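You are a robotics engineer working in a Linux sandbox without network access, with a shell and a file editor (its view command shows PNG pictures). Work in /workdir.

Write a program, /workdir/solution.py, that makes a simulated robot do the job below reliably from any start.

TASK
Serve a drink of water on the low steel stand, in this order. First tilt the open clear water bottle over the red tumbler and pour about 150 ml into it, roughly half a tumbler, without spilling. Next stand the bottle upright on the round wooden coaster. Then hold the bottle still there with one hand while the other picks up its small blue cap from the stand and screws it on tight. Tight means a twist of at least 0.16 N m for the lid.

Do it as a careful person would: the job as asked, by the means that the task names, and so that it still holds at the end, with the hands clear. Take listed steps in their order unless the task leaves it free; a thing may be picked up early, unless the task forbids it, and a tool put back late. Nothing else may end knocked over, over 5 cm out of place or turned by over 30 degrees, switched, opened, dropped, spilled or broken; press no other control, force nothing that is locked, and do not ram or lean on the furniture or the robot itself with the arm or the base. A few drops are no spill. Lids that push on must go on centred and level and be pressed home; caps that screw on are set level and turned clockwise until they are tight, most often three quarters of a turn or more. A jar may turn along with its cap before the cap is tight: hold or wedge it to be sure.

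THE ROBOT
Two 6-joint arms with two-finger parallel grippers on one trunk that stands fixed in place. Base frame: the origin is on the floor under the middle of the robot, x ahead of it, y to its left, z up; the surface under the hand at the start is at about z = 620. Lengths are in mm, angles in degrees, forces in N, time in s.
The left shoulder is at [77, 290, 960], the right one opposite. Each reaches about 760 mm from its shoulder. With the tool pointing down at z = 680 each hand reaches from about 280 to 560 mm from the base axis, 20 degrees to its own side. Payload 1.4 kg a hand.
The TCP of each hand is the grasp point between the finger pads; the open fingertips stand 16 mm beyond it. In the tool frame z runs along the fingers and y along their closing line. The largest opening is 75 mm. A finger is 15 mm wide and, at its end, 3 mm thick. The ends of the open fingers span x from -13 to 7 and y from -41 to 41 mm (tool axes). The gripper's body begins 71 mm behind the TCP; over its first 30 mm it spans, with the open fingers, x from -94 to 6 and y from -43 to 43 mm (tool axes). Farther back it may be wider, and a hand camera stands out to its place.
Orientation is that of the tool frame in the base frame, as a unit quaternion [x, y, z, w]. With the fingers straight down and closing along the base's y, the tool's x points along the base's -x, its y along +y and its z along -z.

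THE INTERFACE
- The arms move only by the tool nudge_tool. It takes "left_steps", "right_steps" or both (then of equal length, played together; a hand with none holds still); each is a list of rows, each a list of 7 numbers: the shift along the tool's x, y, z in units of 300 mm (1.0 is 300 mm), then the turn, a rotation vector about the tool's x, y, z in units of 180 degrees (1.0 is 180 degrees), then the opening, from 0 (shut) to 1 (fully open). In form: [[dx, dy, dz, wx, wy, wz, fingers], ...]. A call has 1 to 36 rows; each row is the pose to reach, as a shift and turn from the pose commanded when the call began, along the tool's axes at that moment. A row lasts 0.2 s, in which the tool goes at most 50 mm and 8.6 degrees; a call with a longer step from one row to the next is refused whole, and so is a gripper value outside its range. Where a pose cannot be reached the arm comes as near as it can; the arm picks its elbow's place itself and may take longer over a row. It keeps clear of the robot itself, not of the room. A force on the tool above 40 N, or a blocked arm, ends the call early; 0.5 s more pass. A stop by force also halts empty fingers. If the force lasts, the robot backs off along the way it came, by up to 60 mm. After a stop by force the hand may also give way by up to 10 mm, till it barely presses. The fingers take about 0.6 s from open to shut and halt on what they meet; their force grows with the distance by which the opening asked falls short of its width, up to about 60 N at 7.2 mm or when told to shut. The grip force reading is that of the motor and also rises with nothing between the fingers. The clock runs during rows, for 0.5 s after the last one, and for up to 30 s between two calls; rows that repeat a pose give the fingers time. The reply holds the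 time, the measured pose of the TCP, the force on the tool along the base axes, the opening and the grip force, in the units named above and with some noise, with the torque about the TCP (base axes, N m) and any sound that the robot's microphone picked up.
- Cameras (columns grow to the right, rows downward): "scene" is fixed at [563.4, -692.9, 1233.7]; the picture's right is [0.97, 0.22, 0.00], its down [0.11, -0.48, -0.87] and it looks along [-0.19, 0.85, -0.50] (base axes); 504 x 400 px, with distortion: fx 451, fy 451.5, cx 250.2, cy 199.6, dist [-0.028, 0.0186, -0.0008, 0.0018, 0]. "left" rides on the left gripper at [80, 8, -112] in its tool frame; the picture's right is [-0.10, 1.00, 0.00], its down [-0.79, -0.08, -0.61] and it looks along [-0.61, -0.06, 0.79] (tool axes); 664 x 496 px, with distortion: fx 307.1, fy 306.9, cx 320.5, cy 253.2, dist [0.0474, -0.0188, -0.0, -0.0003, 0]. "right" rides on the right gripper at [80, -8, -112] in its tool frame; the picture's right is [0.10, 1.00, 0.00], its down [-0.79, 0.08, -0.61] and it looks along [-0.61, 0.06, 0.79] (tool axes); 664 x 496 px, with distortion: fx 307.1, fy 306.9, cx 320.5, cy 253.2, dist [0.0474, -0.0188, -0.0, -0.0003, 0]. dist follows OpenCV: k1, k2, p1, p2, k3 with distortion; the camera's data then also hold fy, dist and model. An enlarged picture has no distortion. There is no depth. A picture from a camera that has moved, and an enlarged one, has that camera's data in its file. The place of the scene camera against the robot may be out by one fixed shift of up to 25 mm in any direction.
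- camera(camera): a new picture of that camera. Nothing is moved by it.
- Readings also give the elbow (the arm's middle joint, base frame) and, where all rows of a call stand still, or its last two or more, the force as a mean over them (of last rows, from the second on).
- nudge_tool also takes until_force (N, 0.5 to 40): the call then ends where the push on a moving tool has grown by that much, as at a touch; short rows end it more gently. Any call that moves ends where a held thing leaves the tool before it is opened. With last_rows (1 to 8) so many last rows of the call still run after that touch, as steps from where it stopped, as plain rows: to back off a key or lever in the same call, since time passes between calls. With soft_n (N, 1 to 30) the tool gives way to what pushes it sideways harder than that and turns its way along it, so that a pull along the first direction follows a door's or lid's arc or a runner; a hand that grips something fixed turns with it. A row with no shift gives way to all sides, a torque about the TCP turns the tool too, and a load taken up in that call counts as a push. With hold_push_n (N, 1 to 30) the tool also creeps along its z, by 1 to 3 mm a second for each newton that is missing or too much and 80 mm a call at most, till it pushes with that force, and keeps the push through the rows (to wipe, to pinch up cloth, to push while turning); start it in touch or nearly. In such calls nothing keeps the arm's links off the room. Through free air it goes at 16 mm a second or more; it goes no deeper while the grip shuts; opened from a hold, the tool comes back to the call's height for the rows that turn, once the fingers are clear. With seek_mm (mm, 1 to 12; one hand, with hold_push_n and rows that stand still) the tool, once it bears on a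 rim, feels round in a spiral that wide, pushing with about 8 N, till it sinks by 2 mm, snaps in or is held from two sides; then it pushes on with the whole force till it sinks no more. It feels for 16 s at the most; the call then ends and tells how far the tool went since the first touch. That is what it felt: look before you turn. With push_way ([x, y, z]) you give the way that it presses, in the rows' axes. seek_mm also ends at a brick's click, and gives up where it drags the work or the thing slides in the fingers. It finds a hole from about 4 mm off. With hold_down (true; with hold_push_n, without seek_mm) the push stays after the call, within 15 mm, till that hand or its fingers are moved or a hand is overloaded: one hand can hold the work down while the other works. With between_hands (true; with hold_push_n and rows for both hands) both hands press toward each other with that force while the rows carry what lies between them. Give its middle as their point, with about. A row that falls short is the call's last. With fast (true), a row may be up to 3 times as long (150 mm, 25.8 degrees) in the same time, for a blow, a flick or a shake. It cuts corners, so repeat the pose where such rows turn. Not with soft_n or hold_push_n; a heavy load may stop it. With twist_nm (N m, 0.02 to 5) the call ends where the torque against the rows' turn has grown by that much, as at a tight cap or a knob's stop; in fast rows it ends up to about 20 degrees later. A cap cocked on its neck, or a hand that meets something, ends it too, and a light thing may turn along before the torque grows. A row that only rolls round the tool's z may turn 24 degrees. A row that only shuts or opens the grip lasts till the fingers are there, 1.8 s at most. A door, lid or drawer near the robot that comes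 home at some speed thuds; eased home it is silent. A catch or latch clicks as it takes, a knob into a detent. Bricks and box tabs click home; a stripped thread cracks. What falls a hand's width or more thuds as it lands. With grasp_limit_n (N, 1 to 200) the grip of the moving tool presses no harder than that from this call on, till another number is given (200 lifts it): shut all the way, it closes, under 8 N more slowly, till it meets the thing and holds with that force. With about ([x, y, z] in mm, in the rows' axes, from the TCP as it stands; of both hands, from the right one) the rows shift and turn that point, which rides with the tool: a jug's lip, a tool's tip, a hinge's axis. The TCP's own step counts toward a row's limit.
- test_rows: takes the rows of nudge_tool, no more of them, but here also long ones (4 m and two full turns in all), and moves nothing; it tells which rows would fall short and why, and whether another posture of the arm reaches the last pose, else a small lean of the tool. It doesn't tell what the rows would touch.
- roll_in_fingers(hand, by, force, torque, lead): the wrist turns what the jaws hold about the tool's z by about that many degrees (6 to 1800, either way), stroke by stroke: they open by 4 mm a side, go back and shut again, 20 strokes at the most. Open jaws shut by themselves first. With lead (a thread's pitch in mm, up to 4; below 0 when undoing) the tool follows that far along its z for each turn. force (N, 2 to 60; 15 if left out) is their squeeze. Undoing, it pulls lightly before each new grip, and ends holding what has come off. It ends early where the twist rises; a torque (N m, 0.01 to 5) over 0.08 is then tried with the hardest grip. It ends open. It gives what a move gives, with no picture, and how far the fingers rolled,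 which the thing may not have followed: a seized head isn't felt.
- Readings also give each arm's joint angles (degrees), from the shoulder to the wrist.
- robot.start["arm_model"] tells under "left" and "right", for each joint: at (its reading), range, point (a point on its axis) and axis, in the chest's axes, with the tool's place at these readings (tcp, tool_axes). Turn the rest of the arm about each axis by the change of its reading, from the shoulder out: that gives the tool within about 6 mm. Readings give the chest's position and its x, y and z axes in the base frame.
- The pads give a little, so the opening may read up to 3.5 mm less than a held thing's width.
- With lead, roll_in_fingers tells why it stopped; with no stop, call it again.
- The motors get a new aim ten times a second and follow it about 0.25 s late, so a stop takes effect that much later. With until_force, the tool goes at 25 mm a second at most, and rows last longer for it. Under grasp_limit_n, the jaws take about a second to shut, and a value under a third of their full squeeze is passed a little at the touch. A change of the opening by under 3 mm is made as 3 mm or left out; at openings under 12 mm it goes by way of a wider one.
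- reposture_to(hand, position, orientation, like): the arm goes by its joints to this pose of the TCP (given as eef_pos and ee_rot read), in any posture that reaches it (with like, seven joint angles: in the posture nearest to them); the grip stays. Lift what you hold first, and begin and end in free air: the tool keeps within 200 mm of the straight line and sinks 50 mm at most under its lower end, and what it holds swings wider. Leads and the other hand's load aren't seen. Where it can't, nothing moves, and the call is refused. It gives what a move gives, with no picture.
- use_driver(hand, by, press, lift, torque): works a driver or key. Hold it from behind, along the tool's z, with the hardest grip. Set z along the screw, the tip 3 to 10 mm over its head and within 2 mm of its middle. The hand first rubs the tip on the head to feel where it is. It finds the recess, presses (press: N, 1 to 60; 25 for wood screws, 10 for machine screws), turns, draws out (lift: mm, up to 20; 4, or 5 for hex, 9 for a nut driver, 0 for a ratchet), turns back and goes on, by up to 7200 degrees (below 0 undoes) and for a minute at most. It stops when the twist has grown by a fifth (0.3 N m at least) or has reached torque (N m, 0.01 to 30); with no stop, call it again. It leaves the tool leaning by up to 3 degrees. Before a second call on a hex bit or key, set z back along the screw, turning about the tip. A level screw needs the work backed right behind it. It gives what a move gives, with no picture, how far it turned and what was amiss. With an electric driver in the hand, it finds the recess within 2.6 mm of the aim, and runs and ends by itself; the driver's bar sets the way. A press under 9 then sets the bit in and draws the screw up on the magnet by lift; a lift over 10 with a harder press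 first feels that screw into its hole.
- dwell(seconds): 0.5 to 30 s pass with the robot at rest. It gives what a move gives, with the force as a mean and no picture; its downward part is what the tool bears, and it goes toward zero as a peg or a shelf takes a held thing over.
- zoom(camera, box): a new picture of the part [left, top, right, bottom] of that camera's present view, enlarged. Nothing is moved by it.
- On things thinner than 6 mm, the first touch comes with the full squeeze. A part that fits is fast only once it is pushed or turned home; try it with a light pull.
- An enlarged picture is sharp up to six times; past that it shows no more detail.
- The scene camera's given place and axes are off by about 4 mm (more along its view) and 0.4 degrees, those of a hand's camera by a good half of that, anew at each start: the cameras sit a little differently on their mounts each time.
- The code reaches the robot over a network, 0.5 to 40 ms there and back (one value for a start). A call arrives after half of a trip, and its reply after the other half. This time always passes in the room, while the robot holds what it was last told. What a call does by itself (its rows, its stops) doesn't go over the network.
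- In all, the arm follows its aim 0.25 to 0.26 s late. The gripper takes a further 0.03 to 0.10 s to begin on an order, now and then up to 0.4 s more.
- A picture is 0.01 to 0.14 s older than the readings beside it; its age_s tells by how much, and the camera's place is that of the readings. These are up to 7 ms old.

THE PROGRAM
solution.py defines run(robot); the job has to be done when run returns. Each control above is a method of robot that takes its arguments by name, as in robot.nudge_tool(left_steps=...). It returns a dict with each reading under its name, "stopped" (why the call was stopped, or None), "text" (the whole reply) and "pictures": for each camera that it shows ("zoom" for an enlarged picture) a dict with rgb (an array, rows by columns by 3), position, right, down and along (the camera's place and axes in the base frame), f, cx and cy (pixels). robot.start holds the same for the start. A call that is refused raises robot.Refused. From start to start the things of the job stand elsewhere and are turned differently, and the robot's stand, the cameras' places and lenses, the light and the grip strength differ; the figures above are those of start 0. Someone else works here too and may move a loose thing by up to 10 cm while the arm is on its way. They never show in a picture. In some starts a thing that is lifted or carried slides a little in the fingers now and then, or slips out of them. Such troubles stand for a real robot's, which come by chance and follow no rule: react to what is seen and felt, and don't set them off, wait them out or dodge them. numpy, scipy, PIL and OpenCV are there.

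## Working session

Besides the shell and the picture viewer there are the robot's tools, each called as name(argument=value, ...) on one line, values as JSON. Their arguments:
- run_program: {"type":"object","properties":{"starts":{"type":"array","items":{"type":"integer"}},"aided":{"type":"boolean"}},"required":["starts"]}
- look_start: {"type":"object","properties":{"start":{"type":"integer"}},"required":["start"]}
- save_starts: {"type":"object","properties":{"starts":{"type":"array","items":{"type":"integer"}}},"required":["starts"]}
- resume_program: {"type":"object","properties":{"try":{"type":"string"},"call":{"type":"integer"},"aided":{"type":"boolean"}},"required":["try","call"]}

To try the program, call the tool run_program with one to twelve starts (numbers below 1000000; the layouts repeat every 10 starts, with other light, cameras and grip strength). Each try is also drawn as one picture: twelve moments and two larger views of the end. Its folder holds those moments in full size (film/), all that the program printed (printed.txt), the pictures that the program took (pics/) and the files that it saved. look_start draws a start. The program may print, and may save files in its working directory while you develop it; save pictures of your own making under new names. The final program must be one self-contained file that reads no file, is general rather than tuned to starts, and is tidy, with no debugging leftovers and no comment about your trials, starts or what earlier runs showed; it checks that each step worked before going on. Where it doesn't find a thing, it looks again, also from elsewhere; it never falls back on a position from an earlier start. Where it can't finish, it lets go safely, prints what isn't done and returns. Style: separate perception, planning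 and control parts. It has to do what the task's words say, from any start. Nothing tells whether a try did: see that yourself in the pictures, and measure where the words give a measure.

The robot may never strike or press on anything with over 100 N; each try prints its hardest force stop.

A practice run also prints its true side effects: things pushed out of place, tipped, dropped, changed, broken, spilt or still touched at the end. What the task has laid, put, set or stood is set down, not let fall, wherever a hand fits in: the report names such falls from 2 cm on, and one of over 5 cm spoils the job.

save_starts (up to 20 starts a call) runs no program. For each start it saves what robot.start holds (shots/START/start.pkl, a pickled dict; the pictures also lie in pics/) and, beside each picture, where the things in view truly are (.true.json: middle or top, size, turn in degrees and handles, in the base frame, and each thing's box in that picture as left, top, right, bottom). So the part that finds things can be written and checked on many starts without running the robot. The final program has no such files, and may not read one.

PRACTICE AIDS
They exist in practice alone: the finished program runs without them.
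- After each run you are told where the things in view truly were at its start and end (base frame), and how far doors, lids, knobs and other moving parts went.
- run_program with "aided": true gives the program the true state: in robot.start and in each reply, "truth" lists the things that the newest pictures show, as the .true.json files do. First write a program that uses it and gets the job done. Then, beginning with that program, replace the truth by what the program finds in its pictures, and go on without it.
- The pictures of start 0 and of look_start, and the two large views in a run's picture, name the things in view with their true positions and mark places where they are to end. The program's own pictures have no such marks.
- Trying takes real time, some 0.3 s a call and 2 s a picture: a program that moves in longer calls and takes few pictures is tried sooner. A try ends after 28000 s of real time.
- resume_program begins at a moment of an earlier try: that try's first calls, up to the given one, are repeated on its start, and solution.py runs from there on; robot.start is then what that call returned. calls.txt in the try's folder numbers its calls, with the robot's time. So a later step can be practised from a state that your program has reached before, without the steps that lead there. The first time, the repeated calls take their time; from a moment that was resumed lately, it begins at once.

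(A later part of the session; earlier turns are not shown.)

View /tmp/m1.png

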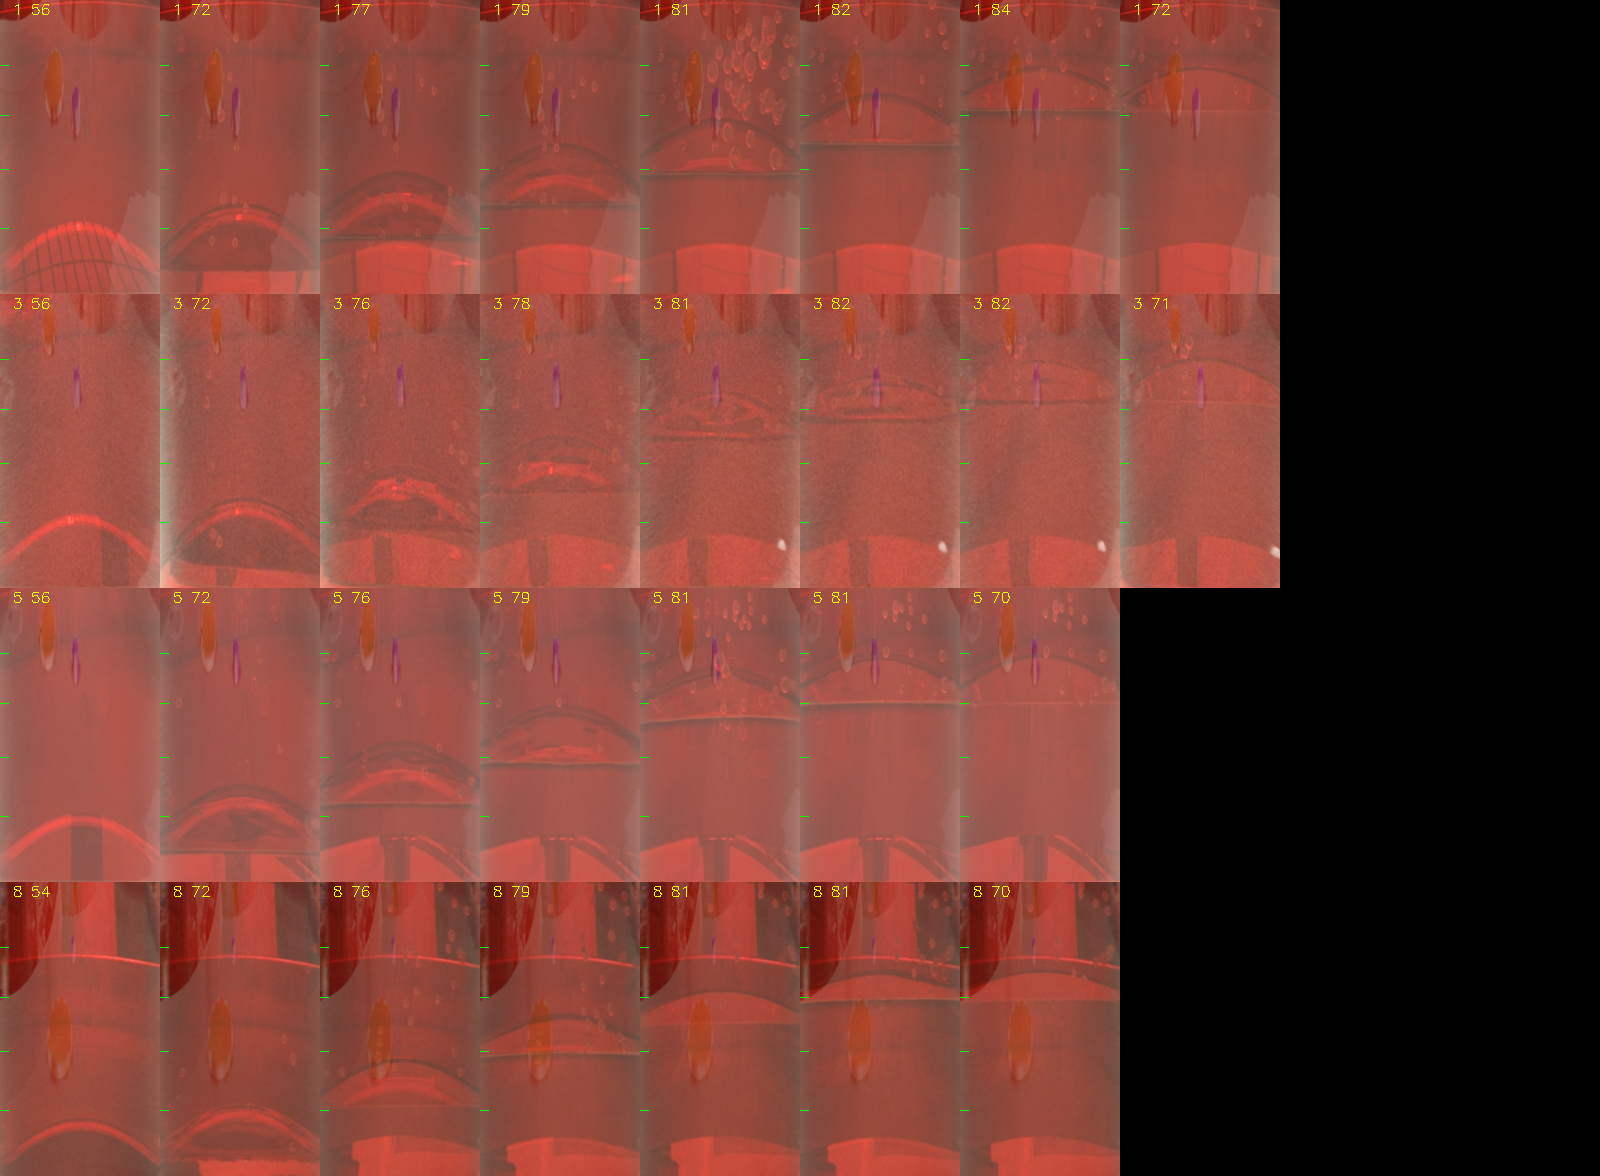

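```bash
cd /workdir && wc -l src/*.py && cat src/a_base.py
```

```text
  185 src/a_base.py
  487 src/b_perception.py
   47 src/c_gauge.py
  260 src/d_planning.py
  152 src/e_control.py
  448 src/f_job.py
 1579 total
"""Serve a drink of water: pour into the tumbler, stand the bottle on the coaster, screw its cap on.

The left hand handles the bottle. The right hand watches it with its camera and then fits the cap.
Lengths are in mm, angles in degrees, forces in N, torques in N m; poses are 4 x 4 matrices.
"""
from collections import namedtuple
from contextlib import contextmanager, suppress
from functools import partial, reduce
from itertools import product

import cv2
import numpy as np
from scipy.spatial import cKDTree
from scipy.spatial.transform import Rotation

TABLE = 620.0
COASTER_TOP = TABLE + 4.5
BOTTLE_HEIGHT = 213.0
MOUTH = 210.3       # the height on the bottle at which the cap rests before it slips over the neck
TUMBLER_HEIGHT = 114.5
SERVING_ML = 150.0
SIDES = ("left", "right")
THINGS = ("coaster", "tumbler", "bottle", "cap")


class Trouble(Exception):
    """A step did not go as it should."""


# ======================================================================================
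# Geometry (the functions broadcast over leading axes)
# ======================================================================================

def spin(axis, angle):
    """A turn about coordinate axis 0, 1 or 2."""
    angle = np.radians(angle)
    pose = np.tile(np.eye(4), np.shape(angle) + (1, 1))
    i, j = (axis + 1) % 3, (axis + 2) % 3
    pose[..., i, i] = pose[..., j, j] = np.cos(angle)
    pose[..., j, i] = np.sin(angle)
    pose[..., i, j] = -np.sin(angle)
    return pose


def shift(x=0.0, y=0.0, z=0.0):
    x, y, z = np.broadcast_arrays(x, y, z)
    pose = np.tile(np.eye(4), x.shape + (1, 1))
    pose[..., 0, 3], pose[..., 1, 3], pose[..., 2, 3] = x, y, z
    return pose


def frame(position, turn=(0.0, 0.0, 0.0)):
    """One pose from a position and a rotation vector."""
    pose = np.eye(4)
    pose[:3, :3] = cv2.Rodrigues(np.radians(np.array(turn, float)))[0]
    pose[:3, 3] = position
    return pose


def aimed(pitch):
    """The tool pointing along x and down by pitch, its fingers closing level, its camera below."""
    return spin(1, 90 + np.asarray(pitch))


def origin(pose):
    return pose[..., :3, 3]


def invert(pose):
    return np.linalg.inv(pose)


def transform(pose, points):
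    return np.asarray(points) @ np.swapaxes(pose[..., :3, :3], -1, -2) + pose[..., None, :3, 3]


def turn_between(start, end):
    """The rotation vector from one pose to another, in the first one's axes."""
    return Rotation.from_matrix(start[:3, :3].T @ end[:3, :3]).as_rotvec(degrees=True)


def blend(start, end, fractions):
    """Poses on the straight way from one pose to another."""
    fractions = np.asarray(fractions)[:, None]
    poses = np.tile(np.eye(4), (len(fractions), 1, 1))
    turns = Rotation.from_rotvec(fractions * turn_between(start, end), degrees=True)
    poses[:, :3, :3] = start[:3, :3] @ turns.as_matrix()
    poses[:, :3, 3] = origin(start) + fractions * (origin(end) - origin(start))
    return poses


def eased(count):
    """Fractions of a way that starts and ends gently."""
    u = np.arange(1, count + 1) / count
    return u * u * (3 - 2 * u)


def length(vector):
    return np.linalg.norm(vector, axis=-1)


def unit(vector):
    return vector / (length(vector)[..., None] + 1e-12)


def bearing(vector):
    return np.degrees(np.arctan2(vector[..., 1], vector[..., 0]))


def lean(pose):
    """How far the pose's z axis is off the vertical."""
    return np.degrees(np.arccos(np.clip(pose[2, 2], -1, 1)))


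def circle(radius, height, angles):
    a = np.radians(angles)
    return np.stack(np.broadcast_arrays(radius * np.cos(a), radius * np.sin(a), height), -1)


def grid(*axes):
    """Every combination of the given values, as one flat array for each axis."""
    return [values.ravel() for values in np.meshgrid(*axes, indexing="ij")]


class Arm:
    """Closed-form kinematics of one arm, for the six joints that move."""

    LIMITS = np.array([[-148, 173], [-88, 118], [15, 175], [-88, 88], [2, 178], [-118, 118]], float)
    SHOULDER_OUT, UPPER, FORE, FORE_UP, WRIST = 20.0, 264.0, 245.0, 60.0, 74.0
    TOOL = np.array([44.0, 0.0, 166.3])

    def __init__(self, side):
        self.sign = 1 if side == "left" else -1
        self.base = np.array([60.0, 300.0 * self.sign, 960.0])

    def links(self, joints):
        """Poses of the elbow, the wrist's first joint, the wrist's centre and the tool."""
        q = np.moveaxis(np.asarray(joints, float), -1, 0)
        shoulder = shift(*self.base) @ spin(2, -self.sign * q[0]) @ shift(x=self.SHOULDER_OUT)
        elbow = shoulder @ spin(1, q[1]) @ shift(z=self.UPPER) @ spin(1, q[2] - 90)
        wrist = elbow @ shift(x=self.FORE, z=self.FORE_UP) @ spin(1, q[3])
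        centre = wrist @ shift(x=self.WRIST) @ spin(2, self.sign * (q[4] - 90))
        tool = centre @ spin(0, -self.sign * q[5]) @ spin(1, 90) @ shift(*self.TOOL)
        return elbow, wrist, centre, tool

    def forward(self, joints):
        return self.links(joints)[-1]

    def inverse(self, pose):
        """Joint angles for a tool pose; out of reach, the elbow comes out beyond its limit."""
        reach = origin(pose) - pose[..., :3, :3] @ self.TOOL - self.base
        swing = bearing(reach)
        m = spin(2, -swing) @ pose @ spin(1, -90)
        yaw = np.arcsin(np.clip(m[..., 1, 0], -1, 1))
        pitch = np.arctan2(-m[..., 2, 0], m[..., 0, 0])
        roll = np.arctan2(-m[..., 1, 2], m[..., 1, 1])
        out = length(reach[..., :2]) - self.SHOULDER_OUT - self.WRIST * np.cos(pitch)
        up = reach[..., 2] + self.WRIST * np.sin(pitch)
        span, fore = np.hypot(out, up), np.hypot(self.FORE, self.FORE_UP)
        bend = np.arccos(np.clip((self.UPPER ** 2 + span ** 2 - fore ** 2) / (2 * self.UPPER * span), -1, 1))
        upper = np.pi / 2 - np.arctan2(up, out) - bend
        forearm = np.arctan2(self.FORE_UP, self.FORE) - np.arctan2(
            up - self.UPPER * np.cos(upper), out - self.UPPER * np.sin(upper))
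        return np.degrees(np.stack([
            -self.sign * np.radians(swing), upper, forearm - upper + np.pi / 2, pitch - forearm,
            self.sign * yaw + np.pi / 2, -self.sign * roll], -1))

    def margin(self, joints):
        """Degrees left to the nearest joint limit."""
        return np.minimum(joints - self.LIMITS[:, 0], self.LIMITS[:, 1] - joints).min(-1)

    def spare_reach(self, joints):
        """Millimetres left until the arm is stretched out."""
        fore = np.hypot(self.FORE, self.FORE_UP)
        bend = np.radians(joints[..., 2]) - np.arctan2(self.FORE_UP, self.FORE)
        return self.UPPER + fore - np.hypot(self.UPPER + fore * np.cos(bend), fore * np.sin(bend))

    def jacobian(self, joints):
        """The tool's shift (3 rows) and turn (3 rows) in base axes for a degree of each joint."""
        poses = self.forward(joints + 0.01 * np.vstack([np.zeros(6), np.eye(6)]))
        skew = poses[1:, :3, :3] @ poses[0, :3, :3].T
        turns = np.degrees([skew[:, 2, 1], skew[:, 0, 2], skew[:, 1, 0]])
        return np.vstack([(origin(poses[1:]) - origin(poses[0])).T, turns]) / 0.01
```

```bash
cd /workdir && cat src/f_job.py
```

```text
# ======================================================================================
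# The job
# ======================================================================================

class Worker:
    """What every step needs: finding things, and taking, carrying and leaving them."""

    LOOKOUTS = [
        ("right", shift(380, -200, 960) @ spin(2, 35) @ aimed(65)),
        ("left", shift(380, 230, 960) @ spin(2, -25) @ aimed(62)),
        ("right", shift(340, -120, 900) @ spin(2, 60) @ aimed(55)),
        ("left", shift(400, 230, 930) @ spin(2, 10) @ aimed(55)),
        ("right", shift(430, -220, 930) @ spin(2, 0) @ aimed(72)),
        ("left", shift(330, 200, 990) @ spin(2, -10) @ aimed(85)),
        ("right", shift(520, -180, 920) @ spin(2, 70) @ aimed(60)),
    ]
    # The squeeze that each thing is held with, and the least and the most that the opening then reads.
    GRIPS = {"bottle": (55, 52, 68), "cap": (28, 27, 35)}

    def __init__(self, robot):
        self.hands = {side: Hand(side, robot.start) for side in SIDES}
        self.scene = Scene(self.hands)
        self.eyes = Eyes(robot, self.scene)
        self.planner = Planner(self.scene)
        self.motion = Motion(robot, self.scene, self.planner)

    def find(self, names, at_least=1):
        """Look with the empty hands from one lookout after another, until these things have been seen."""
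        missing, looks = set(names), 0
        for side, pose in self.LOOKOUTS:
            if self.hands[side].opening == 0:
                continue
            with suppress(Trouble):
                self.motion.travel(side, pose)
            missing -= self.eyes.look(side, anywhere=missing)
            looks += 1
            if not missing and looks >= at_least:
                self.planner.note_places()
                return
        raise Trouble(f"the {' and the '.join(sorted(missing))} cannot be found")

    def reach(self, side, name, plan):
        """Bring the open hand to a thing through the planned stages, looking before each; gives the last pose."""
        scene, motion = self.scene, self.motion
        for _ in range(6):
            stages = plan()
            passed = [shift(*scene.foot(name)) @ stages[0]]
            motion.travel(side, passed[0])
            for index in range(1, len(stages)):
                seen = name in self.eyes.look(side, closely=[name])
                ahead = shift(*scene.foot(name)) @ stages[index - 1:]
                astray = length(origin(ahead[0]) - origin(scene.tool(side))) > (30 if index == 1 else 15)
                if not seen or astray or self.planner.slack(side, ahead[1:], [name]).min() < -3:
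                    break
                passed.append(ahead[1])
                motion.settle(side, passed[-1], step=15)
            else:
                return passed[-1]
            for pose in reversed(passed[:-1]):
                motion.line(side, pose, step=15)
            if not seen:
                self.find([name])
        raise Trouble(f"the {side} hand cannot get to the {name}")

    def holds(self, side, name):
        _, least, most = self.GRIPS[name]
        return self.hands[side].opening == 0 and least < self.hands[side].width < most

    def grasp(self, side, name):
        self.motion.shut(side, self.GRIPS[name][0])
        if not self.holds(side, name):
            raise Trouble(f"the fingers missed the {name}")

    def tool_for(self, name, pose):
        return pose @ invert(self.scene.local(name))

    def carry(self, name, pose, **how):
        """Bring a carried thing straight to a pose."""
        self.motion.settle(self.scene.holder[name], pose, about=self.scene.local(name), **how)

    def back_off(self, side):
        """Open a hand and take it back and up, clear of what was between its fingers."""
        self.motion.bear(side, 0)
        self.motion.open(side)
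        self.motion.line(side, self.planner.way_out(side), step=12)

    def withdraw(self, side):
        """Let go, and take the hand up to its first lookout."""
        pose = next(pose for lookout, pose in self.LOOKOUTS if lookout == side)
        if length(origin(pose) - origin(self.scene.tool(side))) > 30:
            self.back_off(side)
            self.motion.travel(side, pose)

    def watch(self, name, heights, elevations, plan):
        """Place the right camera to see a thing, clear of the left hand's poses that plan gives last."""
        for _ in range(4):
            planned, foot = plan(), self.scene.foot(name)
            self.motion.travel("right", self.planner.viewpoint(name, heights, elevations, planned[-1]))
            if name not in self.eyes.look("right", closely=[name]):
                self.find([name])
            elif length(self.scene.foot(name) - foot) < 25:
                return planned
        raise Trouble(f"the {name} cannot be kept in view")

    def check_stays(self, name, may_be_hidden=False):
        """Look with both hands at the carried bottle and at the thing it is brought to."""
        foot = self.scene.foot(name)
        self.eyes.look("left", names=["bottle", name])
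        seen = self.eyes.look("right", closely=[name, "bottle"], names=[name, "bottle"])
        if not (name in seen or may_be_hidden) or length(self.scene.foot(name) - foot) > 20:
            raise Trouble(f"the {name} is not where it was")


class Job(Worker):
    """The steps in their order. Each can be begun again from wherever it broke off."""

    TRIES = 5
    FULL_WEIGHT_N = 5.0
    SEATED, SCREWED_DOWN = -4.3, -6.8       # the cap's edge against the mouth
    TIGHT_NM = 0.36                         # more twist than the cap takes while it runs free

    def __init__(self, robot):
        super().__init__(robot)
        self.refused = robot.Refused
        self.gauge, self.poured, self.steepest = None, 0.0, 56.0
        self.came_from = {}
        self.hold = None

    # ---- the bottle ----

    def take_bottle(self):
        """Have the bottle in the left hand, at carrying height."""
        scene, motion, hand = self.scene, self.motion, self.hands["left"]
        if not scene.carried("left"):
            motion.open("left")
            self.reach("left", "bottle", self.planner.bottle_stages)
            self.grasp("left", "bottle")
            scene.attach("bottle", "left")
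            self.came_from["bottle"] = scene.pose("bottle")
            self.eyes.look("left", names=["bottle"])
            hand.lift_at = transform(scene.local("bottle"), [(0, 0, 88)])[0]
            motion.bear("left", self.FULL_WEIGHT_N - self.poured / 100, shift(z=1) @ scene.tool("left"))
        above = shift(*scene.foot("bottle")[:2]) @ spin(2, bearing(scene.tool("left")[:3, 2]))
        for height in (TABLE + 20, CARRY_HEIGHT):
            if scene.foot("bottle")[2] < height - 10:
                self.carry("bottle", shift(z=height) @ above, tries=1, step=10)
                self.eyes.look("left", names=["bottle"])

    def pour(self):
        scene, motion = self.scene, self.motion

        def tilt_to(end, degrees_a_row):
            nonlocal tilt
            tilts = tilt + (end - tilt) * eased(max(2, int(1.5 * abs(end - tilt) / degrees_a_row)))
            motion.follow("left", self.tool_for("bottle", pouring(tumbler, direction, twist, tilts)))
            tilt = end

        def check_aim():
            nonlocal tumbler
            self.check_stays("tumbler")
            tumbler = scene.foot("tumbler")

        self.take_bottle()
        direction, twist, _ = self.watch("tumbler", (60, 30, 170), (18, 13, 24), self.planner.pour)
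        tumbler, tilt = scene.foot("tumbler"), 0.0
        motion.travel("left", self.tool_for("bottle", pouring(tumbler, direction, twist, tilt)))
        check_aim()
        try:
            for stage in (48, 56):
                tilt_to(stage, 3)
                check_aim()
            if not self.poured:
                self.gauge = Gauge(self.eyes, "right")
            while self.poured < SERVING_ML - 8:
                if self.steepest > 96:
                    raise Trouble("the bottle gives no more water")
                portion = np.clip(0.8 * (SERVING_ML - self.poured), 8, 35)
                self.steepest = tilt_that_keeps(kept_in_bottle(self.steepest) - portion)
                tilt_to(self.steepest, 0.5)
                motion.wait(5)
                wet, measured = self.gauge.read()
                self.poured = measured or self.poured + wet * (portion if self.poured else portion / 2)
                note("pour", tilt, wet, measured, self.poured)
                if self.poured >= SERVING_ML - 8:
                    tilt_to(tilt - 12, 3)
                    motion.wait(3)
                    self.poured = self.gauge.read()[1] or self.poured
                self.hands["left"].lift = self.FULL_WEIGHT_N - self.poured / 100
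                check_aim()
        except Trouble:
            if self.holds("left", "bottle") and tilt > 45:
                tilt_to(45, 3)
            raise
        tilt_to(0, 3)
        print(f"The tumbler holds about {self.poured:.0f} ml.")

    def stand_bottle(self):
        scene, motion = self.scene, self.motion

        def place(height=0.0):
            return shift(*scene.foot("coaster")[:2], COASTER_TOP + height) @ spin(2, azimuth)

        def plan():
            nonlocal azimuth
            azimuth, hold = self.planner.standing_on(origin(place()))
            return hold, self.tool_for("bottle", place(np.array([CARRY_HEIGHT - COASTER_TOP, 20, 5])))

        azimuth = 0.0
        self.take_bottle()
        hold, _ = self.watch("coaster", (10, 80), (28, 20, 38), plan)
        motion.travel("left", self.tool_for("bottle", place(CARRY_HEIGHT - COASTER_TOP)))
        self.check_stays("coaster")
        self.carry("bottle", place(15), step=10)
        self.check_stays("coaster", may_be_hidden=True)
        self.carry("bottle", place(7), step=4, tries=2)
        self.set_down("bottle", place())
        seen = self.eyes.look("right", closely=["bottle"], names=["coaster", "bottle"])
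        note("stood", scene.foot("bottle") - scene.foot("coaster"))
        if "bottle" not in seen or length((scene.foot("bottle") - scene.foot("coaster"))[:2]) > 13:
            self.back_off("left")
            raise Trouble("the bottle does not stand on the coaster's middle")
        self.hold = azimuth, hold

    def hold_bottle(self):
        """Hold the standing bottle and press it down lightly."""
        if self.holds("left", "bottle"):
            return
        azimuth, grip = self.hold
        stages = spin(2, azimuth) @ bottle_approach(grip)
        if length((self.scene.foot("bottle") - origin(self.scene.tool("left")))[:2]) > 25:
            self.reach("left", "bottle", lambda: stages)
        self.eyes.look("left", names=["bottle"])
        self.motion.settle("left", shift(*self.scene.foot("bottle")) @ stages[-1], step=6, turn=2)
        self.grasp("left", "bottle")
        self.hands["left"].lift_at = np.zeros(3)
        self.motion.bear("left", -8)

    def set_down(self, name, place):
        """Lower a thing the last bit, let what it stands on take its weight, and open the fingers."""
        side, tool = self.scene.holder[name], self.tool_for(name, place)
        self.motion.line(side, tool, step=4, in_contact=True)
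        self.motion.bear(side, 0, tool)
        self.scene.stand(name, origin(place)[2], 4)
        self.motion.open(side)

    # ---- the cap ----

    def take_cap(self):
        """Pick the cap up from the stand. The left hand keeps its hold unless it is in the way."""
        scene, motion = self.scene, self.motion
        motion.open("right", 0.7)
        try:
            above = self.reach("right", "cap", self.planner.cap_stages)
        except Trouble:
            self.withdraw("left")
            above = self.reach("right", "cap", self.planner.cap_stages)
        for depth in (8, 13, 17):
            motion.line("right", shift(z=-depth) @ above, in_contact=True)
        self.grasp("right", "cap")
        scene.attach("cap", "right")
        self.came_from["cap"] = scene.pose("cap")
        motion.line("right", shift(z=35) @ above, step=12)

    def mouth(self, azimuth=0.0):
        return shift(*self.scene.foot("bottle")) @ shift(z=MOUTH) @ spin(2, azimuth)

    def cap_at_neck(self):
        return length(self.scene.foot("cap") - origin(self.mouth())) < 20

    def cap_is_down(self, depth):
        """Whether a picture shows the cap centred on the neck, and at least this far down."""
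        offset = self.eyes.look_at_neck() or self.eyes.look_at_neck()
        note("neck", np.array(offset), lean(self.scene.pose("cap")))
        return bool(offset) and offset.up < depth and abs(offset.aside) < 1.5 and abs(offset.nearer) < 7

    def lift_cap_off(self):
        """Pull gently on the held cap; gives whether it came free. One that the thread holds is left on."""
        self.motion.bear("right", 0)
        start = self.scene.tool("right")
        self.motion.line("right", shift(z=16) @ start, step=5, in_contact=True)
        note("pull", origin(self.scene.tool("right")) - origin(start))
        if self.scene.tool("right")[2, 3] > start[2, 3] + 7:
            return True
        self.motion.line("right", start, step=5, in_contact=True)
        self.leave_cap()
        return False

    def seat_cap(self, azimuth):
        """Hook the cap's near edge over the neck, push it across with a wiggle, and bring it level."""
        scene, motion, hand = self.scene, self.motion, self.hands["right"]

        def cap_at(ahead, aside, up, tilt):
            return mouth @ shift(ahead, aside, up) @ spin(1, -np.asarray(tilt, float))

        def ramp(rows, start, end):
            return np.interp(range(rows), (start[0], end[0]), (start[1], end[1]))

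        def wiggle(width, rows, fading):
            return np.sin(np.arange(rows) * np.pi / 4) * ramp(rows, (rows - 1 - fading, width), (rows - 1, 0))

        for farther in (0, 0, 3, -3, 5, -5):
            if self.cap_at_neck() and not self.lift_cap_off():
                return
            motion.travel("right", self.tool_for("cap", shift(z=25) @ self.mouth(azimuth)))
            self.eyes.look("right", closely=["bottle"], names=["bottle"])
            self.eyes.look_at_neck()
            self.carry("cap", shift(z=10) @ self.mouth(azimuth), within=1.0, step=8)
            if not self.eyes.look_at_neck():
                continue
            mouth, hand.lift_at = self.mouth(azimuth) @ shift(x=farther), origin(scene.local("cap"))
            self.carry("cap", cap_at(-3, 0, 5, 7), tries=2)
            motion.line("right", cap_at(-3, 0, -2, 7), step=3, about=scene.local("cap"), in_contact=True)
            hand.lift = -1.5
            across = cap_at(ramp(36, (0, -3), (16, 5)), wiggle(4, 36, 12), -2, 7)
            level = cap_at(ramp(24, (16, 5), (23, 2)), wiggle(2, 24, 8), -3, ramp(24, (0, 7), (14, 0)))
            for poses in (across, level):
                motion.follow("right", self.tool_for("cap", poses), in_contact=True)
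            if self.cap_is_down(self.SEATED):
                return
        raise Trouble("the cap does not go on the neck")

    def leave_cap(self):
        """Open the fingers round the cap, which stays on the neck."""
        self.motion.bear("right", 0)
        self.scene.put("cap", shift(*self.scene.foot("cap")), (2, 2, 2, 1, 1))
        self.motion.open("right", 0.56)

    def grip_cap_again(self, grip):
        """Swing the open fingers back round the cap, centre them by sight, and shut them."""
        scene, motion = self.scene, self.motion
        for _ in range(4):
            motion.settle("right", shift(*scene.foot("cap")), tries=2, about=invert(grip))
            seen = self.eyes.look_at_neck()
            off = scene.foot("cap") - origin(scene.tool("right") @ invert(grip))
            note("regrip", np.array(seen), off)
            if seen and length(off) < 2:
                break
        self.grasp("right", "cap")
        scene.attach("cap", "right")

    def turn_cap(self, azimuth, free_twists):
        """One clockwise stroke; gives whether the twist rose over that of the strokes before."""
        hand, centre, twists = self.hands["right"], self.scene.foot("cap"), []
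        hand.lift = -2
        for step, angle in enumerate(np.linspace(0, STROKE, 6)[1:]):
            pose = shift(*centre) @ spin(2, azimuth - angle)
            self.motion.line("right", pose, about=self.scene.local("cap"), in_contact=True)
            twists.append(hand.twist)
            if hand.twist - np.median([earlier[step] for earlier in free_twists] or [0.1]) > self.TIGHT_NM:
                note("tight", twists)
                return True
        note("stroke", twists, self.scene.foot("cap") - centre)
        free_twists.append(twists)
        return False

    def close_bottle(self):
        scene = self.scene
        if not scene.carried("right") and not self.cap_at_neck():
            self.hold_bottle()
            self.take_cap()
        self.hold_bottle()
        grip = cap_grip(lean(scene.tool("right")) - 90)
        azimuth, free_twists, rises = self.planner.stroke_start(grip), [], 0
        for _ in range(16):
            if scene.carried("right"):
                self.seat_cap(azimuth)
            if not scene.carried("right"):
                self.grip_cap_again(spin(2, azimuth) @ grip)
            rises = rises + 1 if self.turn_cap(azimuth, free_twists) else 0
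            if self.cap_is_down(self.SCREWED_DOWN if rises == 1 else self.SEATED):
                self.leave_cap()
                if rises:
                    return
        raise Trouble("the cap does not get tight")

    # ---- the whole ----

    def clear_hands(self):
        for side in reversed(SIDES):
            self.withdraw(side)

    def recover(self):
        """Find out what has left the hands, and take an empty hand away from it."""
        scene = self.scene
        for side, name in (("left", "bottle"), ("right", "cap")):
            hand = self.hands[side]
            if hand.opening > 0 or self.holds(side, name):
                continue
            hand.lift = 0.0
            self.motion.resynchronise(side)
            if name == "cap" and self.cap_at_neck():
                self.leave_cap()
                if self.eyes.look_at_neck():
                    continue
            on_coaster = length((scene.foot(name) - scene.foot("coaster"))[:2]) < 45
            scene.stand(name, COASTER_TOP if on_coaster else TABLE, 15)
            self.back_off(side)

    def attempt(self, step):
        for tries_left in reversed(range(self.TRIES)):
            try:
                return step()
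            except Trouble as trouble:
                note("TROUBLE", trouble)
                with suppress(Trouble):
                    self.recover()
                if not tries_left:
                    raise
                print(f"Trying again: {trouble}.")

    def let_go(self):
        """Set what the hands carry back where it came from, and take them away."""
        scene = self.scene
        for side in reversed(SIDES):
            with suppress(Trouble, self.refused):
                if scene.carried(side) == "cap" and self.cap_at_neck():
                    self.lift_cap_off()
                name = scene.carried(side)
                if name:
                    place = self.came_from[name]
                    self.motion.travel(side, self.tool_for(name, shift(z=CARRY_HEIGHT - TABLE) @ place))
                    self.eyes.look(side, names=[name])
                    self.carry(name, shift(z=7) @ place, step=6)
                    self.set_down(name, place)
                self.back_off(side)

    def run(self):
        steps = [("finding the things", partial(self.find, THINGS, at_least=2)),
                 ("pouring the water", self.pour),
                 ("standing the bottle on the coaster", self.stand_bottle),
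                 ("screwing the cap on", self.close_bottle),
                 ("taking the hands away", self.clear_hands)]
        for index, (_, step) in enumerate(steps):
            try:
                self.attempt(step)
            except (Trouble, self.refused) as trouble:
                self.let_go()
                print(f"Stopped: {trouble}. Not done: {', '.join(name for name, _ in steps[index:])}.")
                return
        print("Done: the water is poured, and the bottle stands on the coaster with its cap tight.")


def note(*_):
    pass


def run(robot):
    Job(robot).run()
```

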